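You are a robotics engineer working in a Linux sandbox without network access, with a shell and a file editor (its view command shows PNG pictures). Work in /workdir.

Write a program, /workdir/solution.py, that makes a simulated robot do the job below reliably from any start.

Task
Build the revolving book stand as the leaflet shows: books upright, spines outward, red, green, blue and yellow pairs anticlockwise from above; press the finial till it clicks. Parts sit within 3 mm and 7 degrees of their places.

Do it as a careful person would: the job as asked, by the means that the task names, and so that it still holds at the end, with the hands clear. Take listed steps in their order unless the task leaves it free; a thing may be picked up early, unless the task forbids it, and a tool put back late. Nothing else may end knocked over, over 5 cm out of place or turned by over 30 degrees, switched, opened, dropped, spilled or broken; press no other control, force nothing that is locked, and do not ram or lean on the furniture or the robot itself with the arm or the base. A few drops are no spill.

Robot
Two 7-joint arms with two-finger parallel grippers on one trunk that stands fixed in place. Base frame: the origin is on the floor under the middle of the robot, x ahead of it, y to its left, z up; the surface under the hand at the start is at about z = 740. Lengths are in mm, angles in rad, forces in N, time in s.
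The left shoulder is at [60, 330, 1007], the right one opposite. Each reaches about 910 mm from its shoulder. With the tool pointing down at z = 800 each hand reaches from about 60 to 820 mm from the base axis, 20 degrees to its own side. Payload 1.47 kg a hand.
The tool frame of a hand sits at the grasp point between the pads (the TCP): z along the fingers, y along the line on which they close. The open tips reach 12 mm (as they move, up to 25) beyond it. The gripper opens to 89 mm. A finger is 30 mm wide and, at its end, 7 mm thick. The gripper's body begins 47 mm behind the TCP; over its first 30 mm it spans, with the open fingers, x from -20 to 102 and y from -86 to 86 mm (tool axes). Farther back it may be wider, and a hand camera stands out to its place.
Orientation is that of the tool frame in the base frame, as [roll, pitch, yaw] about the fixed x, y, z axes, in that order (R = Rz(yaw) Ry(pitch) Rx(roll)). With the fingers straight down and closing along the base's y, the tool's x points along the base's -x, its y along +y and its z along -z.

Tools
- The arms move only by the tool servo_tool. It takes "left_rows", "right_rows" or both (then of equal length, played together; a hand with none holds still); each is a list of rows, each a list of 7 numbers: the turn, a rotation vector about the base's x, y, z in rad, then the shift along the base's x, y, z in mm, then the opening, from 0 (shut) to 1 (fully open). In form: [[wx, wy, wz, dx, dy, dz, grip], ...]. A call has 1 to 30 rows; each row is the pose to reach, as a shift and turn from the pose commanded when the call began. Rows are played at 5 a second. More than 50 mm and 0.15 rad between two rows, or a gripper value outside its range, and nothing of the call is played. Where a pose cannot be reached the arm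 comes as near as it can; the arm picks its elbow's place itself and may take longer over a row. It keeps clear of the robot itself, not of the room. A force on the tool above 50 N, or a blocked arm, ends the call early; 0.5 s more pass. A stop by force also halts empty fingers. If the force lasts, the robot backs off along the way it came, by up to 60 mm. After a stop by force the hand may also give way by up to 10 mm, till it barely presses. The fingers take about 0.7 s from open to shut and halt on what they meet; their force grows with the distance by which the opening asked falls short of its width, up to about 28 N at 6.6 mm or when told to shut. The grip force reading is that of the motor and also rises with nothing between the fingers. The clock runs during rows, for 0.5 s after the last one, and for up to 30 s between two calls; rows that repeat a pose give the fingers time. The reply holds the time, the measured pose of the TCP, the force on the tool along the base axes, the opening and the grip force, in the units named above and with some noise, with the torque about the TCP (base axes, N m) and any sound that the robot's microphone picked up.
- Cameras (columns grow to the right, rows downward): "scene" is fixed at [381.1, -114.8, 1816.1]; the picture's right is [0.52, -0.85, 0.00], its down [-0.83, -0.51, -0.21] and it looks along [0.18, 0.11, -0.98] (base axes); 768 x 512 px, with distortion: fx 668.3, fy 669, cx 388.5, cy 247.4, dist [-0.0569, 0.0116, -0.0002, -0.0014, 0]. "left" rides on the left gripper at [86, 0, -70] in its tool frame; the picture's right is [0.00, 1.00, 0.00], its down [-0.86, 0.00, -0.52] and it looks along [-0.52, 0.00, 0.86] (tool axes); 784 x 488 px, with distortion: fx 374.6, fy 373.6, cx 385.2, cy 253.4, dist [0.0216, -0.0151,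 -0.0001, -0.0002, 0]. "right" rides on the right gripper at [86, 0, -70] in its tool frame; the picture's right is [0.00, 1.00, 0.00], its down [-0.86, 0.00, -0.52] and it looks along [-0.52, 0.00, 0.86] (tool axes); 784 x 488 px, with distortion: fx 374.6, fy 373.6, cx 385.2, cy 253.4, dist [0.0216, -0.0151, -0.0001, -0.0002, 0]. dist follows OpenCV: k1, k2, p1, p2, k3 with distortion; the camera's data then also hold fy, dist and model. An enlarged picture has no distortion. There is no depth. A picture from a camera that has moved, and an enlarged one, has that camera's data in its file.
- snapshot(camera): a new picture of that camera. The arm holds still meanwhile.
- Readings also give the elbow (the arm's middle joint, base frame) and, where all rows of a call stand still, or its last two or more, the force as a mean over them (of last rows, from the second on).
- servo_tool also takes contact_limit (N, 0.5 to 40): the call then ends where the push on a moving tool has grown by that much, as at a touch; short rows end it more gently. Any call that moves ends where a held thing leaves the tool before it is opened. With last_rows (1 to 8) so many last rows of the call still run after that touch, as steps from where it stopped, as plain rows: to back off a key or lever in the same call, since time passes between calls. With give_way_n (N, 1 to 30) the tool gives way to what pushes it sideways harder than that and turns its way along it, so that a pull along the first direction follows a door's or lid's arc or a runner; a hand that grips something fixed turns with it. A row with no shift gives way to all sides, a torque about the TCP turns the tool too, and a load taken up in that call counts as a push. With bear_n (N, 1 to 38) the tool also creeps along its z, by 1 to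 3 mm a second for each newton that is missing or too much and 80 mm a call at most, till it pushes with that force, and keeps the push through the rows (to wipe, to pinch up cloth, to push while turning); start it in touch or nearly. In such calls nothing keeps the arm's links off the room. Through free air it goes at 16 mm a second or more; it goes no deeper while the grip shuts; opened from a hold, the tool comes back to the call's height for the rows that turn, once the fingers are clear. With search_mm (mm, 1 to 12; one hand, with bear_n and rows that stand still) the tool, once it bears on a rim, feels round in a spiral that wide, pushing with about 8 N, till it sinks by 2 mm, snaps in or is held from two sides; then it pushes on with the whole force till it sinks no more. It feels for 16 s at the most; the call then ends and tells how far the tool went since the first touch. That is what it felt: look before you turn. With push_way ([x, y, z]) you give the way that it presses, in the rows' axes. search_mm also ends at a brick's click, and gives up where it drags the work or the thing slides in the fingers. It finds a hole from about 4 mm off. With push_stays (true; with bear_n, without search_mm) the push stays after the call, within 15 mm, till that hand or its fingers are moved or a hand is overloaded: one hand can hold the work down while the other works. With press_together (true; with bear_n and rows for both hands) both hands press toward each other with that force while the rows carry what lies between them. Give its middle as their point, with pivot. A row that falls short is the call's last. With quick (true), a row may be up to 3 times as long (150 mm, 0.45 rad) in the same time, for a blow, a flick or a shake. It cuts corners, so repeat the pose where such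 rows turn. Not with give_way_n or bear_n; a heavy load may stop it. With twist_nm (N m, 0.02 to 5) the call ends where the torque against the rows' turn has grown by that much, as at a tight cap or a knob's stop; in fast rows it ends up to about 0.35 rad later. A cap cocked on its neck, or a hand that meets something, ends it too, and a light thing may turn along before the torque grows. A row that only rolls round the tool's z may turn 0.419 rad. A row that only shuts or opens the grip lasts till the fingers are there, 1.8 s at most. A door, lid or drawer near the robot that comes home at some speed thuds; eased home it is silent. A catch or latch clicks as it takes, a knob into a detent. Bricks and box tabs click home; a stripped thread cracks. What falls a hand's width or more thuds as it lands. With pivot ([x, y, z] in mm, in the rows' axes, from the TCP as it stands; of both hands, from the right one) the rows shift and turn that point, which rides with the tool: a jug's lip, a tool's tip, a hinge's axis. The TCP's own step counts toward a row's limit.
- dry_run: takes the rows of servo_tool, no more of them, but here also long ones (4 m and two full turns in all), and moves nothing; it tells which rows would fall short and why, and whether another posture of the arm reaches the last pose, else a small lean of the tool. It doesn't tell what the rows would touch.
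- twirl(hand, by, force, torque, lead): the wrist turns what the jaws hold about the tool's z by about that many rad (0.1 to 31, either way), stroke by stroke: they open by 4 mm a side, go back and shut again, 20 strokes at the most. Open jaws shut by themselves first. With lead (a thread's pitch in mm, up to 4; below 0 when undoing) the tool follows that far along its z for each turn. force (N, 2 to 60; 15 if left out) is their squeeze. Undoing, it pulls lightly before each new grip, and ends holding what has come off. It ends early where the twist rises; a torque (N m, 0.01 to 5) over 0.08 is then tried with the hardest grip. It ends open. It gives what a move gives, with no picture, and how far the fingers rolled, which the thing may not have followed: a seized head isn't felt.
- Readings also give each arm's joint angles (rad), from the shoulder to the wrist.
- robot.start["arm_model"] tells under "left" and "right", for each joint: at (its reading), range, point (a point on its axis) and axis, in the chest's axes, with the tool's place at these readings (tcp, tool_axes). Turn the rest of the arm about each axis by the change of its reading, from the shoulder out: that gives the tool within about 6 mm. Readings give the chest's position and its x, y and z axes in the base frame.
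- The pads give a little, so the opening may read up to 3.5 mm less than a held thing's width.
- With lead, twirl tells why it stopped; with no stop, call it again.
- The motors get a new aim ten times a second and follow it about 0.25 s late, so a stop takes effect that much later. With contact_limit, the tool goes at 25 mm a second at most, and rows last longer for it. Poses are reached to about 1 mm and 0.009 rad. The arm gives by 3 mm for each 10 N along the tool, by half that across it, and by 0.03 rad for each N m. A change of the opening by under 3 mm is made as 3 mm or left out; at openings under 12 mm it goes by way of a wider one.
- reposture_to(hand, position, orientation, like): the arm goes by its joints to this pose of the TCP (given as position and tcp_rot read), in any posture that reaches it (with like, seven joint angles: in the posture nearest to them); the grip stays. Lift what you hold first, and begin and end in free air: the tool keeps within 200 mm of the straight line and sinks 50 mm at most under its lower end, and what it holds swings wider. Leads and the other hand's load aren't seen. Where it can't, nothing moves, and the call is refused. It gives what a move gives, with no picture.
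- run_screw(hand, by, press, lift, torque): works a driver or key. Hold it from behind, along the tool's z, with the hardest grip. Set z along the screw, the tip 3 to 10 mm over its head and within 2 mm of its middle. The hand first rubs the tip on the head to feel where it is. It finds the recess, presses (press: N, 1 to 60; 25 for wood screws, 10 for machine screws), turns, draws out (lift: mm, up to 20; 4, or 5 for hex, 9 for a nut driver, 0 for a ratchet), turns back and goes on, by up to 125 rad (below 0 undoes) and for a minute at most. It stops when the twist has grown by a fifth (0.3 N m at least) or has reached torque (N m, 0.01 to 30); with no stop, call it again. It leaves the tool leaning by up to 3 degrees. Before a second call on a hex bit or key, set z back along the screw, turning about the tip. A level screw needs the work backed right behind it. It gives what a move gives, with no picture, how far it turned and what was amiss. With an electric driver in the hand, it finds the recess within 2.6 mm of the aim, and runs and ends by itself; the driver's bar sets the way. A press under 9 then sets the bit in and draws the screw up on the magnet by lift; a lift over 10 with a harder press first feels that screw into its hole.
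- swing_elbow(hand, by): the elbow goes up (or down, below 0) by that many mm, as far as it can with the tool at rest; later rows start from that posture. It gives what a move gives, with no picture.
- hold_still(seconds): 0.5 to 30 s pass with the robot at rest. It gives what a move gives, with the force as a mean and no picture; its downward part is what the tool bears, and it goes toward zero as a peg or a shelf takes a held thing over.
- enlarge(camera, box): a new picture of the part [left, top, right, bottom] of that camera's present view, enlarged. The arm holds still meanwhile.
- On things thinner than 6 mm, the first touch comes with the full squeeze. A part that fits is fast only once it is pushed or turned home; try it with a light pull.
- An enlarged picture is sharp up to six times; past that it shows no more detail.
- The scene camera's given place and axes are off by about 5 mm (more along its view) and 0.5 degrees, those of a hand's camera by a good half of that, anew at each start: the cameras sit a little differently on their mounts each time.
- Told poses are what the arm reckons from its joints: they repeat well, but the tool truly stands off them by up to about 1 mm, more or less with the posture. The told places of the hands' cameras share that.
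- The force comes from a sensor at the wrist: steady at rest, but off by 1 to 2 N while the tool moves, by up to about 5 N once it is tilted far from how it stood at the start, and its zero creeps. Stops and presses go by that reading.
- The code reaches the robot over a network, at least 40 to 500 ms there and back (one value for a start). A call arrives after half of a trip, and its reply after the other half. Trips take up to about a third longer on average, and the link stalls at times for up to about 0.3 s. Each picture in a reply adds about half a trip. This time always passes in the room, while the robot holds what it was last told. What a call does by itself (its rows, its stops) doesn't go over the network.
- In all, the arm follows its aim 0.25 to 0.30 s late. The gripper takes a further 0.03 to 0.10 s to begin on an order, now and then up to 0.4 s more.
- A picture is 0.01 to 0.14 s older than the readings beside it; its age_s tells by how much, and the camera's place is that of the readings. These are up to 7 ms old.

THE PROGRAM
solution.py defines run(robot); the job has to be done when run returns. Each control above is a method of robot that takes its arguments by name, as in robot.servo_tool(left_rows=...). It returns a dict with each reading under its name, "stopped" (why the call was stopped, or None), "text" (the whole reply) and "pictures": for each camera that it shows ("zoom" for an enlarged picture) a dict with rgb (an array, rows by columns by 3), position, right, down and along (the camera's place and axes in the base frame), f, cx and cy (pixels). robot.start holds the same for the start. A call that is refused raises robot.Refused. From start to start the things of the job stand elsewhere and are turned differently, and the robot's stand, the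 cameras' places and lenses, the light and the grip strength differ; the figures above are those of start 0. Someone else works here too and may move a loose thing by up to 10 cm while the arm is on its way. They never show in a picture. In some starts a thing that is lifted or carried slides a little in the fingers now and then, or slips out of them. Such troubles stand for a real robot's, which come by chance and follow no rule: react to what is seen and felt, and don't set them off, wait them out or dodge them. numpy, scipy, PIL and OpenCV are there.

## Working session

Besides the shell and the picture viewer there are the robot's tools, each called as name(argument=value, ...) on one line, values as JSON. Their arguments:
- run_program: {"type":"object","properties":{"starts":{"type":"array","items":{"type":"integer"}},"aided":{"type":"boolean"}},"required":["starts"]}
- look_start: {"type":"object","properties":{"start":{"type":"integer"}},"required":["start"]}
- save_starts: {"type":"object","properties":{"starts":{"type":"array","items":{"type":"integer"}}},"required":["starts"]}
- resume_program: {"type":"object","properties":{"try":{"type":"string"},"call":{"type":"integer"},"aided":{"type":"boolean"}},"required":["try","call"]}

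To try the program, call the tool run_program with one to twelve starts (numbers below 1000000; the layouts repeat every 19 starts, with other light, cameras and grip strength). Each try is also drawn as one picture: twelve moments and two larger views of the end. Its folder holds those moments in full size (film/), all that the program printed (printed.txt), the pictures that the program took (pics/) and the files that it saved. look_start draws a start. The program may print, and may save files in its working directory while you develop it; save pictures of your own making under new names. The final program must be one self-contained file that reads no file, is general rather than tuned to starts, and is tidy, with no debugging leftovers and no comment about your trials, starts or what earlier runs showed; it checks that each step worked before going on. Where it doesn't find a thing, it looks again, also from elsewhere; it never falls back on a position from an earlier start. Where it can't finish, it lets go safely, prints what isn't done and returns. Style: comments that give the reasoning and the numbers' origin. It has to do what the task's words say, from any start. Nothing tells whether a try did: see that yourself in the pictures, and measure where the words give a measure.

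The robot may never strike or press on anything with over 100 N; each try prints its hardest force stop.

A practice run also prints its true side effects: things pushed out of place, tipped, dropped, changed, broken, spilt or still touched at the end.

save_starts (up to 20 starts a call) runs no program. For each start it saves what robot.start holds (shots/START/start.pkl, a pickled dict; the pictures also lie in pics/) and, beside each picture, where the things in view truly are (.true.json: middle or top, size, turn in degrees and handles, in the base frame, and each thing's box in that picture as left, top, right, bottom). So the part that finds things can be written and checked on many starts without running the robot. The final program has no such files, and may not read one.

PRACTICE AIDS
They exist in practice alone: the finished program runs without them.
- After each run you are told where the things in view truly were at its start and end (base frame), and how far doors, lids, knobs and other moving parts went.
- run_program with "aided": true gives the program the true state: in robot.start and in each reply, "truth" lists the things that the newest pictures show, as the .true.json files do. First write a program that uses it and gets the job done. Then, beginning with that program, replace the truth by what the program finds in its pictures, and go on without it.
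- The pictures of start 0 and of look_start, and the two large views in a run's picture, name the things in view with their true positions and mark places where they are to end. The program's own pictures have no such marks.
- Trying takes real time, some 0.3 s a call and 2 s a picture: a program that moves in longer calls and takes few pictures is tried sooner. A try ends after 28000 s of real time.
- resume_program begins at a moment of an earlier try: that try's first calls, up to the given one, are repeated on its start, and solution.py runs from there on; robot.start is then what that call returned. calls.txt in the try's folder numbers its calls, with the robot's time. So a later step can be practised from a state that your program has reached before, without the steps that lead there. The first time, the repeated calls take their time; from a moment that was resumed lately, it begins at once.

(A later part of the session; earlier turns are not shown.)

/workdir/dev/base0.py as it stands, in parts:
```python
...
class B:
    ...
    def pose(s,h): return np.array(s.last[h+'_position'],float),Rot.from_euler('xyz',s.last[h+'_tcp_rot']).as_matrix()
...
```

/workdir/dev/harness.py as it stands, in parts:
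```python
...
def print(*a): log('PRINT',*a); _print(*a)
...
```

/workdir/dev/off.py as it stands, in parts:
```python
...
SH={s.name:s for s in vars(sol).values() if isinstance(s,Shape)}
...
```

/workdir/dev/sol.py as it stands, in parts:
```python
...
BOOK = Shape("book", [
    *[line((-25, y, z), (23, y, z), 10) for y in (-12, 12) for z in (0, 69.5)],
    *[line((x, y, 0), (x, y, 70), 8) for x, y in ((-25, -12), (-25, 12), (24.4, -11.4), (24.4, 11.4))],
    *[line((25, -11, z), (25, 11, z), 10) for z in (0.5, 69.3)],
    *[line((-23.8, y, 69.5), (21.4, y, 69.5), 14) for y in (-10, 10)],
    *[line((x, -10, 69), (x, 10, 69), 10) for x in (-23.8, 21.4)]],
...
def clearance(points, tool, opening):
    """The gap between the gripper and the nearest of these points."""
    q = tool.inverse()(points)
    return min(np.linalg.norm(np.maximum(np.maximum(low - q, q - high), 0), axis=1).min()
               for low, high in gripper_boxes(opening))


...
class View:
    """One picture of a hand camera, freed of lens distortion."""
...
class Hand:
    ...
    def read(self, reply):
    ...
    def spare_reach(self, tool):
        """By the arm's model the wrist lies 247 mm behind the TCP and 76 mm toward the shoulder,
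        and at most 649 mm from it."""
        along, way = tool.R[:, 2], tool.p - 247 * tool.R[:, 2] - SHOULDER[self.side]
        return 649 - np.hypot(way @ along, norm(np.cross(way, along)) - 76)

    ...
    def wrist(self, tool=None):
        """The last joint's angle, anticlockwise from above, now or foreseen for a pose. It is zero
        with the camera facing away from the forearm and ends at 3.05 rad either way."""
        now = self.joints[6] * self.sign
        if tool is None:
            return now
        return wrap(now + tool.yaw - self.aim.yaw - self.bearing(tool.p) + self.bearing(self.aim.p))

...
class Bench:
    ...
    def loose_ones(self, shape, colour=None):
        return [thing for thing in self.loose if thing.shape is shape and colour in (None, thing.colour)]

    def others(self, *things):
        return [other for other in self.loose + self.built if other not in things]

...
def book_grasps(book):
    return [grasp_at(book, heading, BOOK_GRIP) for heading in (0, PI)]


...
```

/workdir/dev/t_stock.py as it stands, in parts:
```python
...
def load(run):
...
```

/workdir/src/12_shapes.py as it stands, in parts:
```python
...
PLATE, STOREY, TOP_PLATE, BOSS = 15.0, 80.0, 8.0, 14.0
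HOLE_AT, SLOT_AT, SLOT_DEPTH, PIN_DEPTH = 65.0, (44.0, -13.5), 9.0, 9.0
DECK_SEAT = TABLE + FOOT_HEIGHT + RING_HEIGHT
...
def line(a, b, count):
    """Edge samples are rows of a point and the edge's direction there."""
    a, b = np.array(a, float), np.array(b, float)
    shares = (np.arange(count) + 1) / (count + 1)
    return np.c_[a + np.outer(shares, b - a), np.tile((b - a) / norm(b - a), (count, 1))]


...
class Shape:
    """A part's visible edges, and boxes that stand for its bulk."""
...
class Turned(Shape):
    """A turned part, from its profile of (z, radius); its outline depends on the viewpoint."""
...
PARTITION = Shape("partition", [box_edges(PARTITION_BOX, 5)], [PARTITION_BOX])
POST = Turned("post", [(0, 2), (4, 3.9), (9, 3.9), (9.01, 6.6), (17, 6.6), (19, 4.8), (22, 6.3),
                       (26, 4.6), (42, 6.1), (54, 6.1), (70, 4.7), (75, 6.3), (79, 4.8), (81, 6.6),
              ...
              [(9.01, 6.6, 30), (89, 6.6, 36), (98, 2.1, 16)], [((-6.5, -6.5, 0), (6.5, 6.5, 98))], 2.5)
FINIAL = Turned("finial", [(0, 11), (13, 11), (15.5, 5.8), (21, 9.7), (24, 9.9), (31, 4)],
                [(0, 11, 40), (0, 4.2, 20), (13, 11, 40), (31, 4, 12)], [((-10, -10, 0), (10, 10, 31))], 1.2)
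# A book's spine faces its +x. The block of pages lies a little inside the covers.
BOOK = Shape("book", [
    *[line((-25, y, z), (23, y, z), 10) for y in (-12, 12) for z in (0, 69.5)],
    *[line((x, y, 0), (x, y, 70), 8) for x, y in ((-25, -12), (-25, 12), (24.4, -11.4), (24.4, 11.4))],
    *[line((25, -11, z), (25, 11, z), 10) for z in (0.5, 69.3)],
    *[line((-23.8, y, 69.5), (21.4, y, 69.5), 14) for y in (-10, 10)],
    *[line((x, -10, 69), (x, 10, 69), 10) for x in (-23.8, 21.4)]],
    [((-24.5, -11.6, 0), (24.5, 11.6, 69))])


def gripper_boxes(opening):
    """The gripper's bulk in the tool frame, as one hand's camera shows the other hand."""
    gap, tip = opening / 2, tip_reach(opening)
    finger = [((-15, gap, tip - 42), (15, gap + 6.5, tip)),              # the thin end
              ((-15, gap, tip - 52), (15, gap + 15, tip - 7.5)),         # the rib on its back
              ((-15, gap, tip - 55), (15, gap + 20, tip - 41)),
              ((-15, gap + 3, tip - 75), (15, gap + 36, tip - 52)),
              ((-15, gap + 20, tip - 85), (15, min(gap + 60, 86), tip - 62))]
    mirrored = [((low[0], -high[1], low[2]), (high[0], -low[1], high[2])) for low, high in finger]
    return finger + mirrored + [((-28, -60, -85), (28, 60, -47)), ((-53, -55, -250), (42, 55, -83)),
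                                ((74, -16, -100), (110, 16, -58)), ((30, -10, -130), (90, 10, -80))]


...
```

```bash
cd /workdir && cat src/40_job.py; cat dev/harness.py dev/drive.py dev/go.sh dev/mk.sh dev/lg.sh
```

```text
# ---------------------------------------------------------------------------------------------
# The leaflet's steps.
# ---------------------------------------------------------------------------------------------

# Places on the lower deck's +x side; the other three sides are the same, turned. The books'
# places come from fitting the leaflet's drawings: spines flush with the partition's end.
PARTITION_SEAT = upright([*SLOT_AT, PLATE - SLOT_DEPTH])
POST_SEAT = upright([HOLE_AT, HOLE_AT, PLATE - PIN_DEPTH])
BOOK_SEATS = [upright([44.8, 7.7, PLATE]), upright([44.8, 39.6, PLATE])]
PAIRS = ("red", "green", "blue", "yellow")
# The ribbed fingers do not fit between book and partition. So a book is held 17 mm toward its
# spine, set down 23 mm too far out (its middle still 7 mm inside the deck's edge) and pushed in.
BOOK_GRIP, BOOK_OUT, PUSH_TILT = 17.0, 23.0, 0.14
FINIAL_TILT = 0.38


def on_side(side, seat):
    return upright([0, 0, 0], side * PI / 2) @ seat


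def book_grasps(book):
    return [grasp_at(book, heading, BOOK_GRIP) for heading in (0, PI)]


def finial_grasps(finial):
    """A lying finial is taken with its bulb toward the camera, so that swinging the camera up
    stands it upright; starting from a backward tilt keeps the gripper clear of the top deck."""
    if finial.stands:
        return plain_grasps(finial)
    tool = tool_pose(finial.pose([0, 0, 7]), finial.pose.yaw, -FINIAL_TILT) @ Pose([6, 0, -22])
    return [tool]


def distances(points, others):
    return cKDTree(others[:, :2]).query(points[:, :2])[0]


class Job(Bench):
    def __init__(self, robot):
        super().__init__(robot)
        self.foot = self.deck = None

    def steps(self):
        left, right = self.left, self.right
        yield "looking the kit over", left, self.look_over
        yield "the foot", left, self.site_foot
        yield "the bearing ring", left, self.fit_ring
        yield "making room", left, self.make_room
        yield "the lower deck", left, self.fit_lower_deck
        for side in range(4):
            yield f"partition {side + 1}", left, partial(self.fit_partition, side)
        yield "setting up the right camera", right, self.set_up_right
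        for side in range(4):
            yield f"post {side + 1}", right, partial(self.fit_post, side)
        for side, colour in enumerate(PAIRS):
            for number, seat in enumerate(BOOK_SEATS):
                # Side 2 faces the robot, as the red pair faces the reader in the leaflet.
                yield f"{colour} book {number + 1}", right, partial(self.fit_book, colour, on_side(side + 2, seat))
        yield "the top deck", left, self.fit_top_deck
        yield "the finial", left, self.fit_finial
        yield "pressing the finial", left, self.press_finial

    def attempt(self, name, hand, step):
        """Does a step; after any trouble it frees the hand, looks afresh and tries again."""
        for attempt in range(1, 5):
            try:
                if attempt > 1:
                    self.free(hand)
                    self.survey(hand, attempt - 2)
                self.use(hand)
                return step()
            except Trouble as trouble:
                print(f"{name}, attempt {attempt}: {trouble}")
        raise Trouble(f"gave up on {name}")

    def free(self, hand):
        if hand.thing and hand.opening > WIDTH[hand.thing.shape] - 4:
            self.set_down(hand, hand.thing.home)
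        hand.thing = None

    def wanted(self, shape, colour=None):
        found = self.loose_ones(shape, colour)
        if not found:
            raise Trouble(f"no {Thing(shape, None, colour)} is in sight")
        return min(found, key=lambda thing: norm(thing.pose.p - self.spindle))

    def build_in(self, thing, seat=None):
        self.loose.remove(thing)
        self.built.append(thing)
        thing.seat = seat

    def look_over(self):
        if not self.overviews["right"]:
            self.survey(self.right)
            self.survey(self.left)
        self.calibrate_on(self.left, self.wanted(LOWER_DECK))
        self.take_stock(self.left)

    def site_foot(self):
        """The foot stays where it is if both arms reach all round it and nothing tall is near;
        else it goes to the nearest bare spot where that holds."""
        foot = self.wanted(FOOT)
        places, bare = self.spots(foot)
        places = np.vstack([foot.pose.p, places[bare > 76]])
        tall = self.obstacles(foot)
        lack = (np.maximum(135 - distances(places, tall[tall[:, 2] > DECK_SEAT + 8]), 0)
                + np.maximum(distances(places, SHOULDER["left"][None]) - 610, 0)
                + np.maximum(distances(places, SHOULDER["right"][None]) - 560, 0))
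        best = np.argmin(lack + 0.02 * distances(places, places[:1]) + 3 * (np.arange(len(places)) > 0))
        if best:
            self.pick(self.left, foot)
            self.set_down(self.left, upright(places[best], foot.pose.yaw))
        self.foot = foot
        self.build_in(foot)

    def see_foot(self, hand, over):
        """Finds the spindle from two sides, from the height `over` and with the load held clear of it."""
        views = []
        for aside in (-1, 1):
            hand.travel(over.shifted(over.R[:, 1] * aside * (130 if hand.thing.shape is LOWER_DECK else 60)))
            views.append(hand.look(self.foot.cloud))
        fit = self.fit(self.foot, views, [2.5, 2.5, 0.7, 0, 0, 0], upright(at_height(self.foot.pose.p, TABLE)))
        if min(fit.supports) < 0.45:
            raise Trouble("the foot is not where it was")
        self.foot.pose = fit.pose

    def thread(self, hand, yaw, z):
        """Lowers the load over the spindle to the height z; the spindle's tip is a 2 mm lead-in."""
        for nudge in ((0, 0, 0), (1, 0, 0), (-1, 0, 0)):
            hand.go(hand.holding_at(upright(at_height(self.spindle, SPINDLE_TOP + 18), yaw)))
            self.see_load(hand)
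            hand.settle(upright(at_height(self.spindle + hand.aim.R @ nudge, SPINDLE_TOP + 2.5), yaw))
            if hand.lower(z, 5):
                return
        raise Trouble(f"the {hand.thing} does not go down the spindle")

    def check(self, hand, thing, goal):
        """Looks whether a part that has been let go sits within 3 mm of its place."""
        fit = self.fit(thing, [hand.look(thing.cloud)], [1, 1, 1, 0.02, 0.02, 0.02], goal)
        if fit.support < 0.45 or norm(fit.pose.p - goal.p) > 3:
            raise Trouble(f"the {thing} does not sit in its place")
        thing.pose = fit.pose

    def fit_ring(self):
        hand, ring = self.left, self.wanted(RING)
        self.pick(hand, ring)
        self.see_foot(hand, hand.holding_at(upright(at_height(self.spindle, CROSSING + 25), ring.pose.yaw)))
        # The spindle nears the palm 68 mm down; from there the ring slides the rest by itself.
        self.thread(hand, ring.pose.yaw, SPINDLE_TOP - 66)
        hand.release(OPENING[RING])
        hand.go(hand.lifted(hand.aim))
        ring.pose = upright(at_height(self.spindle, TABLE + FOOT_HEIGHT))
        self.check(hand, ring, ring.pose)
        self.build_in(ring)

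    def make_room(self):
        """The finished stand would bar the gripper from a finial that lies close by."""
        finial = self.wanted(FINIAL)
        if norm((finial.middle - self.spindle)[:2]) < 175:
            self.set_aside(self.left, finial)

    def set_aside(self, hand, thing, grasps=plain_grasps):
        """Moves a thing to a roomy spot, turned so that it is easy to take up from there."""
        places, bare = self.spots()
        tall = self.obstacles(thing)
        away = distances(places, SHOULDER[hand.side][None])
        lack = (3 * np.maximum(45 - bare, 0) + np.maximum(200 - distances(places, self.spindle[None]), 0)
                + np.maximum(90 - distances(places, tall[tall[:, 2] > DECK_SEAT + 8]), 0)
                + np.maximum(abs(away - 470) - 160, 0))
        place = places[np.argmin(lack + 0.02 * distances(places, thing.middle[None]))]
        self.pick(hand, thing, grasps)
        yaw = hand.bearing(place) + PI / 2 * hand.sign
        self.set_down(hand, upright(place, yaw) if thing.stands else lying_finial(place, yaw))

    def fit_lower_deck(self):
        hand, deck = self.left, self.wanted(LOWER_DECK)
        self.pick(hand, deck)
        self.see_foot(hand, hand.holding_at(upright(at_height(self.spindle, CROSSING), 0.0)))
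        self.thread(hand, 0.0, DECK_SEAT)
        hand.release(OPENING[LOWER_DECK])
        hand.go(hand.lifted(hand.aim))
        self.check(hand, deck, upright(at_height(self.spindle, DECK_SEAT)))
        self.deck = deck
        self.build_in(deck)

    def see_deck(self, hand):
        """The deck turns freely on its ring, so it is measured afresh for every part."""
        view = hand.look(self.deck.cloud)
        fit = self.fit(self.deck, [view], [0.8, 0.8, 0.5, 0.004, 0.004, 0.04])
        if fit.support < 0.6:
            fit = max((self.fit(self.deck, [view], [4, 4, 0.5, 0.004, 0.004, 0.08], self.deck.pose @ upright([0, 0, 0], yaw))
                       for yaw in np.arange(-0.7, 0.71, 0.14)), key=lambda fit: fit.support)
        if fit.support < 0.5:
            raise Trouble("the stand is not where it was")
        self.move_deck(fit.pose)
        return view

    def move_deck(self, pose):
        self.deck.pose = pose
        for thing in self.built:
            if thing.seat:
                thing.pose = pose @ thing.seat

    def easiest(self, hand, seats):
        """Of like seats the one that puts the camera outside the stand without straining the wrist."""
        def strain(seat):
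            tool = hand.holding_at(self.deck.pose @ seat)
            outward = at_height(self.deck.pose.R @ seat.p, 0)
            return 20 * max(abs(hand.wrist(tool)) - 2.65, 0) - tool.R[:, 0] @ outward / norm(outward)
        return min(seats, key=strain)

    def plug(self, hand, thing, seats, within):
        """Sets a partition or post into its 9 mm deep socket. Sliding it about would only turn the
        deck along, so after a miss it is lifted and tried again a little to one side."""
        self.pick(hand, thing)
        seat = self.easiest(hand, seats)
        hand.travel(hand.lifted(hand.holding_at(self.deck.pose @ seat)))
        self.see_deck(hand)
        for count in range(12):
            if count % 3 == 0:
                hand.go(hand.holding_at(self.deck.pose @ seat.shifted(UP * 26 + 0.1 * at_height(seat.p, 0))))
                self.see_load(hand)
                self.see_deck(hand)
            goal = self.deck.pose @ seat
            hand.settle(goal.shifted(UP * 11 + 0.3 * np.sqrt(count) * turn_z(2.4 * count)[:, 0]), within)
            if hand.lower(goal.p[2]):
                break
            hand.go(hand.aim.shifted(UP * (goal.p[2] + 12 - thing.pose.p[2])))
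        else:
            raise Trouble(f"the {thing} does not go into the deck")
        hand.release(OPENING[thing.shape])
        hand.go(hand.lifted(hand.aim))
        self.check(hand, thing, goal)
        self.build_in(thing, seat)

    def fit_partition(self, side):
        seats = [on_side(side, PARTITION_SEAT) @ upright([0, 0, 0], yaw) for yaw in (0, PI)]
        self.plug(self.left, self.wanted(PARTITION), seats, 0.35)

    def set_up_right(self):
        self.calibrate_on(self.right, self.deck)
        self.survey(self.right)

    def fit_post(self, side):
        seats = [on_side(side, POST_SEAT) @ upright([0, 0, 0], k * PI / 8) for k in range(16)]
        self.plug(self.right, self.wanted(POST), seats, 0.6)

    def fit_book(self, colour, seat):
        hand = self.right
        self.wanted(BOOK, colour)
        book = max(self.loose_ones(BOOK, colour), key=lambda book: self.best_grasp(hand, book, book_grasps)[1])
        if self.best_grasp(hand, book, book_grasps)[1] < 2:
            self.set_aside(hand, book, lambda book: [grasp_at(book, heading, 0, 63.5) for heading in (0, PI)])
        self.pick(hand, book, book_grasps)
        out = seat @ Pose([BOOK_OUT, 0, 0])
        hand.travel(hand.lifted(hand.holding_at(self.deck.pose @ out)))
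        self.see_load(hand)
        self.see_deck(hand)
        goal = self.deck.pose @ out
        hand.settle(goal.shifted(UP * 92), 1.0)
        if not hand.lower(goal.p[2], 3):
            raise Trouble(f"the {book} does not go down onto the deck")
        hand.release(OPENING[BOOK] - 3)
        hand.go(hand.aim.shifted(goal.R[:, 0] * 8 + UP * 22), speed=60)
        self.push_book(hand, book, seat)
        self.build_in(book, self.deck.pose.inverse() @ book.pose)

    def see_book(self, hand, book, seat):
        """How a book on the deck stands against its seat."""
        was = self.deck.pose.inverse() @ book.pose
        view = self.see_deck(hand)
        fit = self.fit(book, [view], [2, 1.5, 0.2, 0.004, 0.004, 0.04], self.deck.pose @ upright(at_height(was.p, PLATE), was.yaw))
        if fit.support < 0.45:
            raise Trouble(f"the {book} does not stand on the deck")
        book.pose = fit.pose
        return (self.deck.pose @ seat).inverse() @ book.pose

    def push_book(self, hand, book, seat):
        """Pushes a book home by its spine, 14 mm above the deck so that it cannot tip. The sides
        of the two fingertips, a little apart, keep it square."""
        opening = 12.0
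        tips = tool_pose([25, 0, 14], 0.0, -PUSH_TILT) @ Pose([15, 0, -tip_reach(opening)])
        hand.travel(hand.lifted(self.deck.pose @ seat @ tips), opening=opening)
        for _ in range(3):
            off = self.see_book(hand, book, seat)
            if norm(off.p) < 1.5 and abs(off.yaw) < 0.07:
                return
            goal = self.deck.pose @ seat
            start = goal @ Pose([off.p[0] + 5, off.p[1], 0]) @ tips
            hand.go(hand.lifted(start), start)
            hand.feel(goal @ tips, 15, 6)
            book.pose = goal
            hand.go(goal @ Pose([8, 0, 0]) @ tips, speed=60)
            hand.go(hand.lifted(hand.aim))
        raise Trouble(f"the {book} does not go to its place")

    def fit_top_deck(self):
        hand, top = self.left, self.wanted(TOP_DECK)
        hand.travel(tool_pose(at_height(self.spindle, CROSSING + 40), hand.bearing(self.spindle)))
        self.see_deck(hand)
        self.pick(hand, top)
        yaw = top.pose.yaw + wrap(self.deck.pose.yaw - top.pose.yaw, PI / 2)
        hand.travel(hand.holding_at(upright(at_height(self.spindle, CROSSING), yaw)))
        self.thread(hand, yaw, DECK_SEAT + PLATE + STOREY)
        hand.release(OPENING[TOP_DECK])
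        hand.go(hand.lifted(hand.aim).shifted(UP * 30))
        self.check(hand, top, upright(at_height(self.spindle, DECK_SEAT + PLATE + STOREY), yaw))
        self.build_in(top)

    def fit_finial(self):
        hand, finial = self.left, self.wanted(FINIAL)
        if self.best_grasp(hand, finial, finial_grasps)[1] < 4:
            self.set_aside(hand, finial)
        self.pick(hand, finial, finial_grasps)
        yaw = hand.bearing(self.spindle) + finial.pose.yaw - heading_of(hand.pose)
        hand.go(hand.lifted(hand.aim))
        hand.travel(hand.lifted(hand.holding_at(upright(at_height(self.spindle, CROSSING), yaw))))
        self.thread(hand, yaw, SPINDLE_TOP - 4)
        hand.release(50)
        hand.go(hand.lifted(hand.aim))
        self.build_in(finial)

    def press_finial(self):
        hand = self.left
        over = tool_pose(at_height(self.spindle, SPINDLE_TOP + 90), hand.bearing(self.spindle))
        hand.go(Pose(over.p, hand.aim.R), over)
        self.check(hand, self.built[-1], self.built[-1].pose)
        hand.go(over.shifted(-UP * 30), opening=0)
        hand.feel(over.shifted(-UP * 50), 7, 4)
        for push in (15, 26, 38):
            hand.play([hand.aim] * 8, bear_n=push)
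            print(hand.reply["text"])
        hand.go(over)
        self.park(hand)


def run(robot):
    job = Job(robot)
    for name, hand, step in job.steps():
        job.attempt(name, hand, step)
import pickle as _pk, time as _time, os as _os, traceback as _tb
np.set_printoptions(precision=2,suppress=True,linewidth=200)
_LOG=[]; _VIEWS=[]; _CROPS=[]; _N=[0]; _T=[0.0]; _TRUTH=[None]; _FITS=[]
def log(*a):
    _LOG.append('%d %.0f '%(_N[0],_T[0])+' '.join(('%.2f'%x if isinstance(x,float) else str(x)) for x in a))
    open('log.txt','a').write(_LOG[-1]+'\n')
def ps(p): return '%s yaw %.2f lean %s'%(p.p,np.degrees(p.yaw),np.degrees(np.arcsin(np.clip(p.R[:2,2],-1,1))))
class _Spy:
    def __init__(s,r): s.r=r; s.start=r.start; s.Refused=r.Refused
    def __getattr__(s,n):
        f=getattr(s.r,n)
        def g(**k):
            _N[0]+=1
            try: r=f(**k)
            except Exception as e: log('REFUSED',n,e); raise
            _T[0]=r.get('clock',_T[0])
            if r.get('truth'): _TRUTH[0]=r['truth']
            if n in('servo_tool','reposture_to'):
                side=k.get('hand') or ('left' if 'left_rows' in k else 'right'); rows=k.get(side+'_rows',[[0]*7])
                opt={a:b for a,b in k.items() if a in('contact_limit','bear_n','search_mm','give_way_n')}
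                ex={a:b for a,b in r.items() if not(a.startswith(('left','right','chest')) or a in('clock','text','pictures','truth')) and b}
                log('  .',side[0],n[:3],len(rows),np.round(rows[-1][3:6],1),*opt.items(),'->',r[side+'_position'],'F',r[side+'_ft_force'],'o',r[side+'_opening'],'j357',np.array(r[side+'_joint angles'])[[2,4,6]],ex or '')
            return r
        return g
_vi=View.__init__
def _vinit(s,pic,hand):
    _vi(s,pic,hand); s.n=len(_VIEWS)
    _VIEWS.append(dict(side=hand.side,call=_N[0],jpg=cv2.imencode('.jpg',np.ascontiguousarray(pic['rgb'],np.uint8),[1,98,cv2.IMWRITE_JPEG_SAMPLING_FACTOR,cv2.IMWRITE_JPEG_SAMPLING_FACTOR_444])[1],pic={k:v for k,v in pic.items() if k!='rgb'},tool=(hand.pose.p,hand.pose.R),opening=hand.opening,truth=_TRUTH[0],load=hand.thing and (hand.thing.shape.name,hand.thing.pose.p,hand.thing.pose.R)))
View.__init__=_vinit
_bf=best_fit
def best_fit(shape,guess,views,spread,about=(0,0,0),screens=()):
    f=_bf(shape,guess,views,spread,about,screens)
    log('fit#%d'%len(_FITS),shape.name,[getattr(v,'n',-1) for v in views],'s=%.2f'%f.support,ps(f.pose),'step',f.step[:3],np.degrees(f.step[3:]))
    _FITS.append(dict(shape=shape.name,guess=(guess.p,guess.R),pose=(f.pose.p,f.pose.R),views=[getattr(v,'n',-1) for v in views],spread=spread,about=about,support=f.support,screens=[(t.shape.name,t.pose.p,t.pose.R) for t in screens]))
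    return f
_print=print
def print(*a): log('PRINT',*a); _print(*a)
def _dump(hands):
    _pk.dump(dict(views=_VIEWS,fits=_FITS,mount={h.side:(h.mount.p,h.mount.R) for h in hands},balance={h.side:h.balance for h in hands}),open('dump.pkl','wb'))
import io as _io, zlib as _zl
_SH={s.name:s for s in (FOOT,RING,LOWER_DECK,TOP_DECK,PARTITION,POST,FINIAL,BOOK)}
class _P(_pk.Pickler):
    def persistent_id(s,o):
        if isinstance(o,Shape): return o.name
        if isinstance(o,_Spy): return 'robot'
def _vget(s):
    d=dict(s.__dict__); d.pop('smooth'); d.pop('masks',None); d['rgb']=cv2.imencode('.jpg',s.rgb,[1,95])[1]; return d
def _vset(s,d):
    s.__dict__.update(d); s.rgb=cv2.imdecode(d['rgb'],1); s.smooth=cv2.GaussianBlur(s.rgb.astype(np.float32),(0,0),0.9); s.masks={}
View.__getstate__=_vget; View.__setstate__=_vset
import sys as _sys, types as _ty
_m=_ty.ModuleType('_ck'); _sys.modules['_ck']=_m
for _c in (Job,Hand,View,Pose,Thing): _c.__module__='_ck'; setattr(_m,_c.__name__,_c)
def _wrap(cls,name,show):
    f=getattr(cls,name)
    def g(s,*a,**k):
        r=f(s,*a,**k); log(name.upper(),*show(s,r,*a)); return r
    setattr(cls,name,g)
_wrap(Bench,'take_stock',lambda s,r,*a:[len(s.board),'; '.join('%s %s %.0f'%(t,t.pose.p.round(),np.degrees(t.pose.yaw)) for t in s.loose if t.shape in FINDERS[a[0].side])])
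_wrap(Bench,'calibrate_on',lambda s,r,h,d:[h.mount.p,np.degrees(turn_vector(h.mount.R))])
_wrap(Bench,'see_load',lambda s,r,h:[h.thing,ps(h.held)])
_wrap(Hand,'lower',lambda s,r,*a:[s.thing,r,s.thing.pose.p,float(a[0])])
_wrap(Hand,'settle',lambda s,r,*a:[ps(a[0].inverse()@s.thing.pose)])
_wrap(Job,'see_book',lambda s,r,*a:[ps(r)])
_att=Job.attempt
def _attempt(s,name,hand,step):
    if name==_STOP: raise SystemExit
    log('STEP',name)
    b=_io.BytesIO(); _P(b).dump((s,name,_N[0])); open('ck_%d.pkl'%_N[0],'wb').write(b.getvalue())
    return _att(s,name,hand,step)
Job.attempt=_attempt
def run(robot):
    robot=_Spy(robot)
    if _CK:
        class U(_pk.Unpickler):
            def persistent_load(s,i): return robot if i=='robot' else _SH[i]
        import base64
        job,first,_N[0]=U(_io.BytesIO(base64.b64decode(_CK))).load()
    else: job,first=Job(robot),None
    try:
        steps=list(job.steps()); k=[n for n,_,_ in steps].index(first) if first else 0
        if hasattr(job,'work'): job.work(steps[k:])
        else:
            for st in steps[k:]: job.attempt(*st)
    except SystemExit: pass
    except Trouble as t: print(t)
    except Exception: print(_tb.format_exc()[-500:])
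    _dump([job.left,job.right])
#!/bin/bash
# go.sh [stop step name] [checkpoint file] : builds the logging version
cd /workdir; python3 - "$@" <<'Q'
import sys,base64
a=sys.argv[1:]+['','']
open('dev/_cfg.py','w').write('_STOP=%r\n_CK=%r\n'%(a[0],base64.b64encode(open(a[1],'rb').read()).decode() if a[1] else ''))
Q
dev/mk.sh dev/_cfg.py dev/harness.py dev/drive.py
#!/bin/bash
# concatenates src/*.py (and any extra files) into solution.py
cd /workdir; python3 - "$@" <<'P'
import sys,glob
parts=[open(f).read().strip('\n') for f in sorted(glob.glob('src/*.py'))+sys.argv[1:]]
s='\n\n\n'.join(parts)+'\n'
compile(s,'solution.py','exec')
open('solution.py','w').write(s)
open('dev/sol.py','w').write('\n\n\n'.join(parts[:len(parts)-len(sys.argv)+1])+'\n')
P
#!/bin/bash
# lg.sh RUN [from call] [to call] [egrep pattern]
awk -v a=${2:-0} -v b=${3:-99999} '$1>=a&&$1<=b' /workdir/runs/$1/log.txt | grep -E -- "${4:-.}" | sed 's/  */ /g; s/\[ /[/g; s/ \]/]/g; s/the force on the tool changed by as much.*/TOUCH/; s/(.contact_limit., /CL/' | cut -c1-${W:-200}
```

```bash
cd /workdir; cat dev/off.py dev/t_stock.py dev/ov.py dev/mont.py; ls runs shots; ls runs/010_*
```

```text
import sys,pickle,glob,time; sys.path.insert(0,'/workdir/dev')
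from sol import *; from mont import mont
np.set_printoptions(precision=2,suppress=True,linewidth=170)
CAM=Pose([86,0,-70],np.array([[0,1,0],[-np.cos(.5431),0,-np.sin(.5431)],[-np.sin(.5431),0,np.cos(.5431)]]).T)
class FH:
    def __init__(s): s.mount=Pose(); s.balance=np.ones(3); s.opening=0; s.pose=Pose(); s.thing=None
def mkview(pic,h=None,opening=0):
    h=h or FH(); h.opening=opening; v=View(pic,h); v.tool=v.told@CAM.inverse(); return v
def overlay(v,items,k=1,crop=None):
    img=cv2.resize(v.rgb,None,fx=k,fy=k,interpolation=cv2.INTER_CUBIC); U=[]
    for shape,pose in items:
        X=pose(shape.outline(pose.inverse()(v.camera.p))[:,:3]); X=X[v.sees(X)]
        for u in v.project(X):
            U.append(u); cv2.circle(img,tuple(np.round(((u+.5)*k-.5)*16).astype(int).tolist()),12,(255,0,255),-1,cv2.LINE_AA,4)
    if crop and U:
        c=((np.min(U,0)+np.max(U,0))/2*k).astype(int); x,y=np.clip(c-crop//2,0,np.array(img.shape[1::-1])-crop); img=img[y:y+crop,x:x+crop]
    return img
def score(samples,pose,views,sig=0.2):
    """mean edge strength near samples (callable eye->samples)"""
    tot=[]
    for v in views:
        class S: outline=staticmethod(samples)
        e=Edges(S,pose,v,np.zeros(6),np.zeros(3),())
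        w=np.hypot(.6,sig*v.K[0,0]/norm(pose.p-v.camera.p))
        if len(e.points): tot.append((e.strengths/(1+(e.offsets/w)**2)).max(1))
    return np.concatenate(tot).mean()
import sol
SH={s.name:s for s in vars(sol).values() if isinstance(s,Shape)}
class Dump:
    def __init__(s,run):
        s.dir=glob.glob('/workdir/runs/'+(run if 'start' in run else run+'_*'))[0]
        d=pickle.load(open(s.dir+'/dump.pkl','rb')); s.views,s.fits=d['views'],d['fits']; s.h={}; s.d=d
        for k in d['mount']: s.h[k]=FH(); s.h[k].mount=Pose(*d['mount'][k]); s.h[k].balance=d['balance'][k]; s.h[k].side=k
    def view(s,i):
        e=s.views[i]; h=s.h[e['side']]; h.pose=Pose(*e['tool']); h.opening=e['opening']; h.thing=e.get('load') and Thing(SH[e['load'][0]],Pose(*e['load'][1:]))
        return View(dict(e['pic'],rgb=cv2.imdecode(e['jpg'],1)),h)
    def args(s,k):
        f=s.fits[k]
        return dict(shape=SH[f['shape']],guess=Pose(*f['guess']),views=[s.view(i) for i in f['views']],spread=f['spread'],about=f['about'],screens=[Thing(SH[n],Pose(p,R)) for n,p,R in f['screens']])
def crop(v,shape,pose,size):
    X=pose(shape.outline(pose.inverse()(v.camera.p))[:,:3]); X=X[v.sees(X)]; U=v.project(X)
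    if not len(U): return cv2.resize(v.rgb,(size,size))
    c=(U.min(0)+U.max(0))/2; k=size/((U.max(0)-U.min(0)).max()*1.15+10)
    img=cv2.warpAffine(v.rgb,np.array([[k,0,size/2-k*c[0]],[0,k,size/2-k*c[1]]]),(size,size),flags=cv2.INTER_CUBIC)
    for u in (U-c)*k+size/2: cv2.circle(img,tuple(np.round(u*16).astype(int).tolist()),12,(255,0,255),-1,cv2.LINE_AA,4)
    return img
from off import *
def load(run):
    b=Bench.__new__(Bench); b.loose=[];b.built=[];b.board=np.zeros((0,3))
    if run.startswith('006'):
        L=pickle.load(open('/workdir/runs/'+run+'/log.pkl','rb')); H={'left':FH(),'right':FH()}
        b.overviews={s:[mkview(e['pic'],H[s]) for e in L if e['side']==s] for s in H}
        for s in H: H[s].balance=b.overviews[s][0].felt_balance(); H[s].side=s
        T=[t for e in L for t in e['truth']]
    else:
        D=Dump(run); H=D.h; b.overviews={'right':[D.view(i) for i in range(2,6)],'left':[D.view(i) for i in range(6,10)]}
        T=[t for e in D.views[2:10] for t in e['truth'] or []]
    b.left,b.right=H['left'],H['right']; b.working=b.left
    return b,T
if __name__=='__main__':
  rec=Bench.recognise
  for run in sys.argv[1:]:
    b,T=load(run); out=[]
    def r2(s,t,*a):
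        sc=t.pose.score; r=rec(s,t,*a); out.append((t,sc,r)); return r
    Bench.recognise=r2; t0=time.time()
    b.take_stock(b.right); b.take_stock(b.left); line=run; last=None
    for t,sc,r in out:
        d=[norm(t.middle[:2]-q['centre'][:2]) for q in T if t.shape.name in q['name']]
        if t.shape is not last: line+=' |'+t.shape.name[:4]; last=t.shape
        line+=' %d,%d'%(sc*100,r*100)+('/%d'%min(d) if d and min(d)<20 else '')+('' if t in b.loose else 'x')+(t.colour or '')[:1]
    print(line,'%.0fs'%(time.time()-t0),flush=True)
"""ov.py RUN cols size fit[:viewpos]...  (or vN for a plain view) -> dev/a.png"""
from off import *
D=Dump(sys.argv[1]); out=[];lab=[]; size=int(sys.argv[3])
for a in sys.argv[4:]:
    if a[0]=='v': v=D.view(int(a[1:])); out.append(cv2.resize(v.rgb,None,fx=size/488,fy=size/488,interpolation=cv2.INTER_AREA)); lab.append(a); continue
    f=D.fits[int(a.split(':')[0])]; vs=f['views'] if ':' not in a else [f['views'][int(a.split(':')[1])]]
    for i in vs: out.append(crop(D.view(i),SH[f['shape']],Pose(*f['pose']),size)); lab.append('%s v%d %.2f'%(a,i,f['support']))
mont(out,'/workdir/dev/a.png',int(sys.argv[2]),1,lab)
import sys
from PIL import Image, ImageDraw
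def mont(files,out,cols,scale=1.0,labels=None):
    ims=[Image.open(f).convert('RGB') if isinstance(f,str) else Image.fromarray(f) for f in files]
    ims=[i.resize((int(i.width*scale),int(i.height*scale)),Image.LANCZOS) for i in ims]
    w=max(i.width for i in ims);h=max(i.height for i in ims)
    rows=(len(ims)+cols-1)//cols
    M=Image.new('RGB',(w*cols,h*rows))
    for k,i in enumerate(ims):
        M.paste(i,((k%cols)*w,(k//cols)*h))
        ImageDraw.Draw(M).text(((k%cols)*w+3,(k//cols)*h+3),labels[k] if labels else (files[k][-40:] if isinstance(files[k],str) else str(k)),fill=(255,255,0))
    M.save(out)
if __name__=='__main__':
    mont(sys.argv[4:],sys.argv[1],int(sys.argv[2]),float(sys.argv[3]))
runs:
002_start0
003_start0
004_start0
005_start8
006_start19
006_start20
006_start21
006_start22
006_start23
006_start24
006_start25
006_start26
006_start28
006_start29
007_start0
008_start0
009_start0
009_start1
009_start11
010_start0
010_start11
010_start2

shots:
0
1
10
11
12
13
14
15
16
17
18
2
3
4
5
6
7
8
9
runs/010_start0:
calls.txt
ck_0.pkl
ck_31.pkl
ck_48.pkl
ck_72.pkl
ck_95.pkl
dump.pkl
film
film.png
log.txt
pics
printed.txt
solution.py

runs/010_start11:
calls.txt
ck_0.pkl
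ck_104.pkl
ck_125.pkl
ck_160.pkl
ck_218.pkl
ck_239.pkl
ck_260.pkl
ck_282.pkl
ck_31.pkl
ck_333.pkl
ck_353.pkl
ck_53.pkl
ck_80.pkl
dump.pkl
film
film.png
log.txt
pics
printed.txt
solution.py

runs/010_start2:
calls.txt
ck_0.pkl
ck_123.pkl
ck_149.pkl
ck_173.pkl
ck_194.pkl
ck_214.pkl
ck_236.pkl
ck_258.pkl
ck_278.pkl
ck_305.pkl
ck_31.pkl
ck_54.pkl
ck_77.pkl
ck_98.pkl
dump.pkl
film
film.png
log.txt
pics
printed.txt
solution.py
```

View /workdir/start0/pics/000_scene.png

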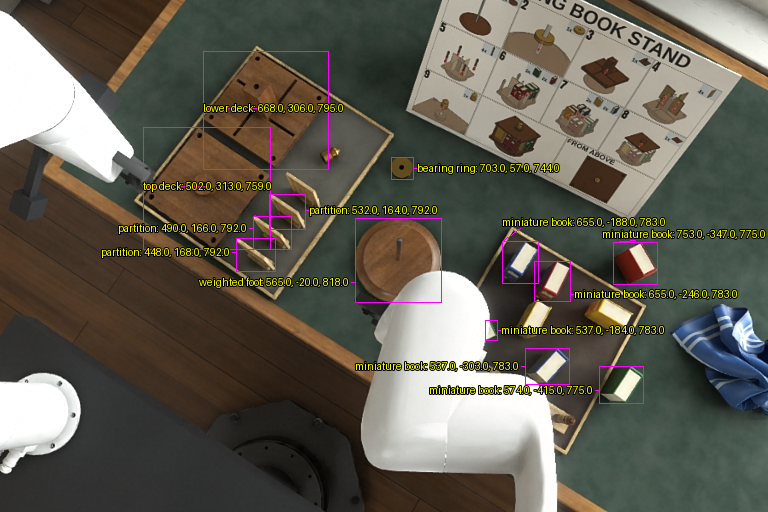

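```bash
cd /workdir && python3 - <<'E'
import re
def sub(f,a,b):
    s=open(f).read(); assert s.count(a)==1,(f,a,s.count(a)); open(f,'w').write(s.replace(a,b))
sub('src/12_shapes.py','(44.0, -13.5), 9.0, 9.0','(44.0, -13.5), 9.0, 8.0')
s=open('src/12_shapes.py').read()
a=s.index('POST = Turned'); b=s.index('FINIAL = Turned')
s=s[:a]+'''POST = Turned("post", [(0, 2), (4, 3.9), (8, 3.9), (8.01, 6.7), (17, 6.7), (19, 4.8), (22, 6.3),
                       (26, 4.6), (42, 6.2), (54, 6.2), (70, 4.7), (75, 6.3), (79, 4.8), (81, 6.7),
                       (89, 6.7), (89.01, 3.9), (94, 3.9), (98.2, 2.2)],
              [(8.01, 6.7, 30), (89, 6.7, 36), (98.2, 2.2, 16)], [((-6.5, -6.5, 0), (6.5, 6.5, 98))], 2.5)
'''+s[b:]
a=s.index('BOOK = Shape'); b=s.index('def gripper_boxes')
s=s[:a]+'''BOOK = Shape("book", [
    *[line((-25, y, z), (23, y, z), 10) for y in (-12, 12) for z in (0, 69.4)],
    *[line((x, y, 0), (x, y, 70), 8) for x, y in ((-25, -12), (-25, 12), (24.4, -11.4), (24.4, 11.4))],
    *[line((24.9, -11, z), (24.9, 11, z), 10) for z in (0.5, 69.3)],
    *[line((-23.8, y, 69.4), (21.9, y, 69.4), 14) for y in (-9.75, 9.75)],
    *[line((x, -9.75, 69), (x, 9.75, 69), 10) for x in (-23.8, 21.9)]],
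    [((-24.5, -11.6, 0), (24.5, 11.6, 69))])


'''+s[b:]
open('src/12_shapes.py','w').write(s)
E
export OMP_NUM_THREADS=1 OPENBLAS_NUM_THREADS=1; W=260 dev/lg.sh 010_start2 290 400 'STEP|PRINT|TAKE|fit#' | head -60
```

```text
290 524 fit#166 lower deck [87] s=0.96 [488.32 -43.35 766.] yaw 0.51 lean [-0.02 -0.] step [-0.57 0.51 -0.26] [-0.07 -0.09 0.53]
300 547 fit#167 lower deck [88] s=0.87 [488.59 -43.65 765.57] yaw 0.21 lean [0.05 -0.04] step [0.33 -0.34 -0.43] [0.04 0.07 -0.3]
300 547 fit#168 book [88] s=0.87 [422.32 -51.56 780.46] yaw -179.66 lean [-0.39 -0.19] step [-0.22 0.46 -0.15] [-0.15 0.43 0.22]
305 555 fit#169 lower deck [89] s=0.92 [489.11 -43.66 765.54] yaw 0.46 lean [0.07 -0.06] step [0.54 -0.03 -0.03] [0.02 0.03 0.25]
305 555 fit#170 book [89] s=0.80 [444.83 -51.87 780.57] yaw 179.95 lean [0.13 -0.16] step [-0.47 0.19 -0.02] [-0.1 -0.06 -0.51]
305 555 STEP red book 2
308 563 fit#171 book [90] s=0.84 [375.17 -434.21 737.37] yaw -1.30 lean [0.26 0.01] step [-0.87 -0.39 -1.68] [0.16 0. 0.12]
310 566 fit#172 book [90, 91] s=0.81 [375.17 -434.12 737.44] yaw -1.16 lean [0.2 -0.06] step [-0.04 0.04 0.07] [0.07 -0.06 0.14]
310 566 PRINT red book 2, attempt 1: there is no room for the fingers round the red book
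319 581 fit#173 book [92, 93, 94, 95] s=0.81 [430.76 -189.3 747.97] yaw 164.15 lean [0.03 -0.02] step [0.88 -0.49 -0.03] [-0.01 -0.03 -0.85]
319 581 fit#174 book [92, 93, 94, 95] s=0.71 [376.27 -310.75 747.63] yaw 46.12 lean [-0.19 0.04] step [-1.46 0.44 -0.37] [-0.17 -0.1 1.12]
319 581 fit#175 book [92, 93, 94, 95] s=0.74 [375.95 -433.91 739.08] yaw -1.34 lean [0.18 0.15] step [1.56 -0.82 -0.92] [-0.16 0.18 -1.34]
319 581 fit#176 book [92, 93, 94, 95] s=0.66 [484.78 -378.6 746.98] yaw 171.89 lean [-0.08 0.01] step [0.82 -0.27 -1.02] [-0. 0.08 1.89]
319 581 fit#177 book [92, 93, 94, 95] s=0.67 [376.14 -236.36 747.66] yaw 97.57 lean [-0.06 -0.15] step [0.04 -0.11 -0.34] [-0.07 -0.15 2.57]
319 581 fit#178 book [92, 93, 94, 95] s=0.74 [520.88 -208.52 747.96] yaw 166.01 lean [-0.12 0.03] step [0.93 -0.78 -0.04] [0. 0.12 1.01]
319 581 fit#179 book [92, 93, 94, 95] s=0.78 [581.58 -345.2 739.47] yaw 79.19 lean [-0.19 -0.03] step [2.5 -1.05 -0.53] [-0.18 -0.06 -0.81]
319 581 fit#180 book [92, 93, 94, 95] s=0.26 [872.23 86.72 740.46] yaw 74.77 lean [0. -0.] step [0.63 0.45 0.46] [0. 0. -0.23]
319 581 fit#181 book [92, 93, 94, 95] s=0.24 [845.96 21.09 740.96] yaw 31.87 lean [-0.02 0.01] step [0.94 0.72 0.96] [-0.02 -0.01 1.87]
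319 581 fit#182 book [92, 93, 94, 95] s=0.32 [687.79 -142.15 747.96] yaw 17.53 lean [0.01 -0.02] step [2.66 -0.87 -0.04] [0.02 0.01 2.53]
319 581 fit#183 book [92, 93, 94, 95] s=0.26 [817.15 -4.19 748.32] yaw 49.96 lean [0. -0.] step [-0.03 -0.24 0.32] [0. -0. 4.96]
319 581 fit#184 book [92, 93, 94, 95] s=0.18 [573.5 -624.88 736.2] yaw 44.88 lean [0.01 -0.01] step [5.04 -2.75 -3.8] [0.02 0. -0.12]
319 581 TAKE_STOCK 986 green book [431. -189. 748.] 164; yellow book [582. -345. 739.] 79; red book [376. -434. 739.] -1; blue book [521. -209. 748.] 166; blue book [375. -312. 748.] -134; yellow book [376. -239. 748.] -82; green book [485. -379. 747.] 172
321 594 fit#185 book [96] s=0.85 [375.4 -434.17 737.33] yaw -1.28 lean [0.21 0.03] step [-0.52 -0.35 -1.75] [0.13 0.03 0.06]
323 597 fit#186 book [96, 97] s=0.82 [376.03 -433.77 739.91] yaw -0.85 lean [0.3 0.02] step [0.67 0.41 2.58] [0. 0.1 0.43]
323 597 PRINT red book 2, attempt 2: there is no room for the fingers round the red book
332 613 fit#187 book [98, 99, 100, 101] s=0.73 [377.51 -309.2 747.35] yaw 45.93 lean [0.18 0.24] step [0.75 0.59 -0.65] [-0.04 0.3 0.93]
332 613 fit#188 book [98, 99, 100, 101] s=0.69 [431.09 -189.13 747.02] yaw 164.22 lean [-0.03 -0.04] step [0.63 -0.71 -0.98] [-0.04 0.02 -0.78]
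332 613 fit#189 book [98, 99, 100, 101] s=0.68 [485.15 -378.57 746.47] yaw 172.09 lean [-0.21 -0.02] step [0.54 -0.33 -1.53] [-0.05 0.2 2.09]
332 613 fit#190 book [98, 99, 100, 101] s=0.72 [375.47 -433.78 738.92] yaw -1.41 lean [-0.17 0.1] step [2.37 -0.72 -1.08] [-0.1 -0.17 -1.41]
332 613 fit#191 book [98, 99, 100, 101] s=0.69 [521.11 -208.45 747.35] yaw 166.41 lean [-0.13 0.04] step [2.18 -0.53 -0.65] [0. 0.14 1.41]
332 613 fit#192 book [98, 99, 100, 101] s=0.74 [376.08 -236.52 747.19] yaw 97.48 lean [-0.16 -0.07] step [-0.05 0.03 -0.81] [-0.17 -0.04 -2.52]
332 613 fit#193 book [98, 99, 100, 101] s=0.86 [581.82 -345.09 738.99] yaw 79.28 lean [-0.14 -0.02] step [2.66 -1.3 -1.01] [-0.14 -0.05 -0.72]
332 613 fit#194 book [98, 99, 100, 101] s=0.17 [840. -238.79 738.12] yaw 88.89 lean [0. -0.] step [0.7 1. -1.88] [0. -0. -1.11]
332 613 fit#195 book [98, 99, 100, 101] s=0.24 [829.76 8.69 748.52] yaw 48.82 lean [0.01 -0.01] step [-0.03 -1.12 0.52] [0.01 -0. 3.82]
332 613 fit#196 book [98, 99, 100, 101] s=0.40 [788.35 77.87 747.86] yaw -1.09 lean [0.07 -0.08] step [2.69 -2.43 -0.14] [0.09 0.07 -6.09]
332 613 fit#197 book [98, 99, 100, 101] s=0.38 [771.98 5.2 738.15] yaw 34.71 lean [0.06 -0.08] step [-0.77 -1.11 -1.85] [0.1 0. -0.29]
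332 613 TAKE_STOCK 1044 yellow book [582. -345. 739.] 79; yellow book [376. -239. 747.] -83; blue book [376. -311. 747.] -134; red book [375. -434. 739.] -1; green book [431. -189. 747.] 164; blue book [521. -208. 747.] 166; green book [485. -379. 746.] 172
334 625 fit#198 book [102] s=0.85 [375.1 -434.49 737.13] yaw -1.28 lean [0.07 -0.03] step [-0.22 -0.78 -1.79] [0.13 0.24 0.13]
336 627 fit#199 book [102, 103] s=0.80 [375.99 -434.02 740.67] yaw -1.06 lean [-0.32 0.06] step [0.64 0.53 3.54] [-0.08 -0.39 0.22]
336 627 PRINT red book 2, attempt 3: there is no room for the fingers round the red book
345 643 fit#200 book [104, 105, 106, 107] s=0.70 [430.7 -189.23 747.81] yaw 164.10 lean [-0.02 0.05] step [2.43 -0.17 -0.19] [0.04 0.03 -0.9]
345 643 fit#201 book [104, 105, 106, 107] s=0.78 [520.75 -208.45 747.78] yaw 166.15 lean [0.05 -0.04] step [0.96 -0.81 -0.22] [-0.02 -0.06 1.15]
345 643 fit#202 book [104, 105, 106, 107] s=0.66 [376.71 -310.4 747.81] yaw 46.30 lean [-0.22 -0.06] step [-0.96 0.35 -0.19] [-0.12 -0.2 1.3]
345 643 fit#203 book [104, 105, 106, 107] s=0.66 [374.91 -433.84 739.04] yaw -1.30 lean [-0.02 0.12] step [0.4 -0.76 -0.96] [-0.12 -0.02 -1.3]
345 643 fit#204 book [104, 105, 106, 107] s=0.72 [484.46 -378.62 746.96] yaw 171.84 lean [0.07 0.02] step [1.05 -0.21 -1.04] [0.03 -0.07 1.84]
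345 643 fit#205 book [104, 105, 106, 107] s=0.72 [376.62 -236.89 748.57] yaw 97.07 lean [-0.17 -0.08] step [-0.44 -0.51 0.57] [-0.18 -0.07 7.07]
345 643 fit#206 book [104, 105, 106, 107] s=0.79 [581.76 -345.15 738.74] yaw 78.79 lean [-0.45 -0.04] step [2.55 -1.06 -1.26] [-0.44 -0.12 -1.21]
345 643 fit#207 book [104, 105, 106, 107] s=0.22 [844.37 76.78 736.84] yaw 77.05 lean [-0.03 -0.] step [-3.4 0.28 -3.16] [-0.03 -0.01 2.05]
345 643 fit#208 book [104, 105, 106, 107] s=0.21 [829.03 24.74 739.58] yaw 36.69 lean [-0.01 -0.] step [-1.07 1.04 -0.42] [-0. -0.01 1.69]
345 643 fit#209 book [104, 105, 106, 107] s=0.28 [706.06 106.89 747.12] yaw 56.84 lean [-0.05 0.02] step [-6.69 -1.07 -0.88] [-0.05 -0.01 1.84]
345 643 fit#210 book [104, 105, 106, 107] s=0.20 [560.33 -631.68 744.14] yaw 71.86 lean [0.01 0.01] step [-5.04 -1.18 -3.86] [0.01 0.01 -3.14]
345 643 TAKE_STOCK 928 yellow book [582. -345. 739.] 79; blue book [521. -208. 748.] 166; yellow book [377. -239. 749.] -83; green book [484. -379. 747.] 172; green book [431. -189. 748.] 164; red book [375. -434. 739.] -1; blue book [375. -312. 748.] -134
347 656 fit#211 book [108] s=0.84 [374.91 -434.37 737.25] yaw -1.31 lean [0.19 -0.01] step [0.13 -0.61 -1.8] [0.12 0.21 -0.]
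349 658 fit#212 book [108, 109] s=0.80 [375.48 -433.97 739.89] yaw -0.98 lean [0.42 0.04] step [0.7 0.45 2.65] [-0.05 0.23 0.33]
349 658 PRINT red book 2, attempt 4: there is no room for the fingers round the red book
349 658 PRINT gave up on red book 2
```

```bash
cd /workdir && dev/mk.sh && cat > dev/ck.py <<'E'
"""loads a checkpoint offline"""
from off import *
import types,io
m=types.ModuleType('_ck'); sys.modules['_ck']=m
for c in (Job,Hand,View,Pose,Thing): setattr(m,c.__name__,c)
def _vset(s,d):
    s.__dict__.update(d); s.rgb=cv2.imdecode(d['rgb'],1); s.smooth=cv2.GaussianBlur(s.rgb.astype(np.float32),(0,0),0.9); s.masks={}
View.__setstate__=_vset
class U(pickle.Unpickler):
    def persistent_load(s,i): return None if i=='robot' else SH[i]
def ck(p): return U(open('/workdir/runs/'+p,'rb')).load()[0]
E
cd dev; export OMP_NUM_THREADS=1 OPENBLAS_NUM_THREADS=1; python3 - <<'E'
from ck import *
j=ck('010_start2/ck_305.pkl')
b=j.loose_ones(BOOK,'red')[0]; print(b.pose.p,b.pose.yaw)
for g in book_grasps(b):
    print('wrist',j.right.wrist(g),'reach',j.right.spare_reach(g),'board',clearance(j.board,g,33),[(str(t),t.pose.p.round(),round(clearance(t.cloud,g,33))) for t in j.others(b) if clearance(t.cloud,g,33)<40])
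print(j.board[::29].round()[:,:2].tolist())
E
```

```text
[ 376.06 -433.94  739.05] -0.024670208882626284
wrist 0.2531990067476606 reach 370.1838948225815 board 0.0 []
wrist -2.8883936468421325 reach 370.1838948225815 board 0.0 []
[[228.0, -733.0], [228.0, -724.0], [228.0, -715.0], [228.0, -706.0], [228.0, -697.0], [228.0, -688.0], [228.0, -679.0], [228.0, -670.0], [228.0, -661.0], [228.0, -652.0], [228.0, -643.0], [228.0, -634.0], [228.0, -625.0], [228.0, -616.0], [229.0, -607.0], [228.0, -598.0], [228.0, -589.0], [229.0, -580.0], [230.0, -571.0], [230.0, -562.0], [229.0, -553.0], [230.0, -544.0], [229.0, -535.0], [230.0, -526.0], [229.0, -517.0], [229.0, -508.0], [229.0, -499.0], [228.0, -490.0], [229.0, -481.0], [229.0, -472.0], [230.0, -463.0], [230.0, -454.0], [230.0, -445.0], [232.0, -436.0]]
```

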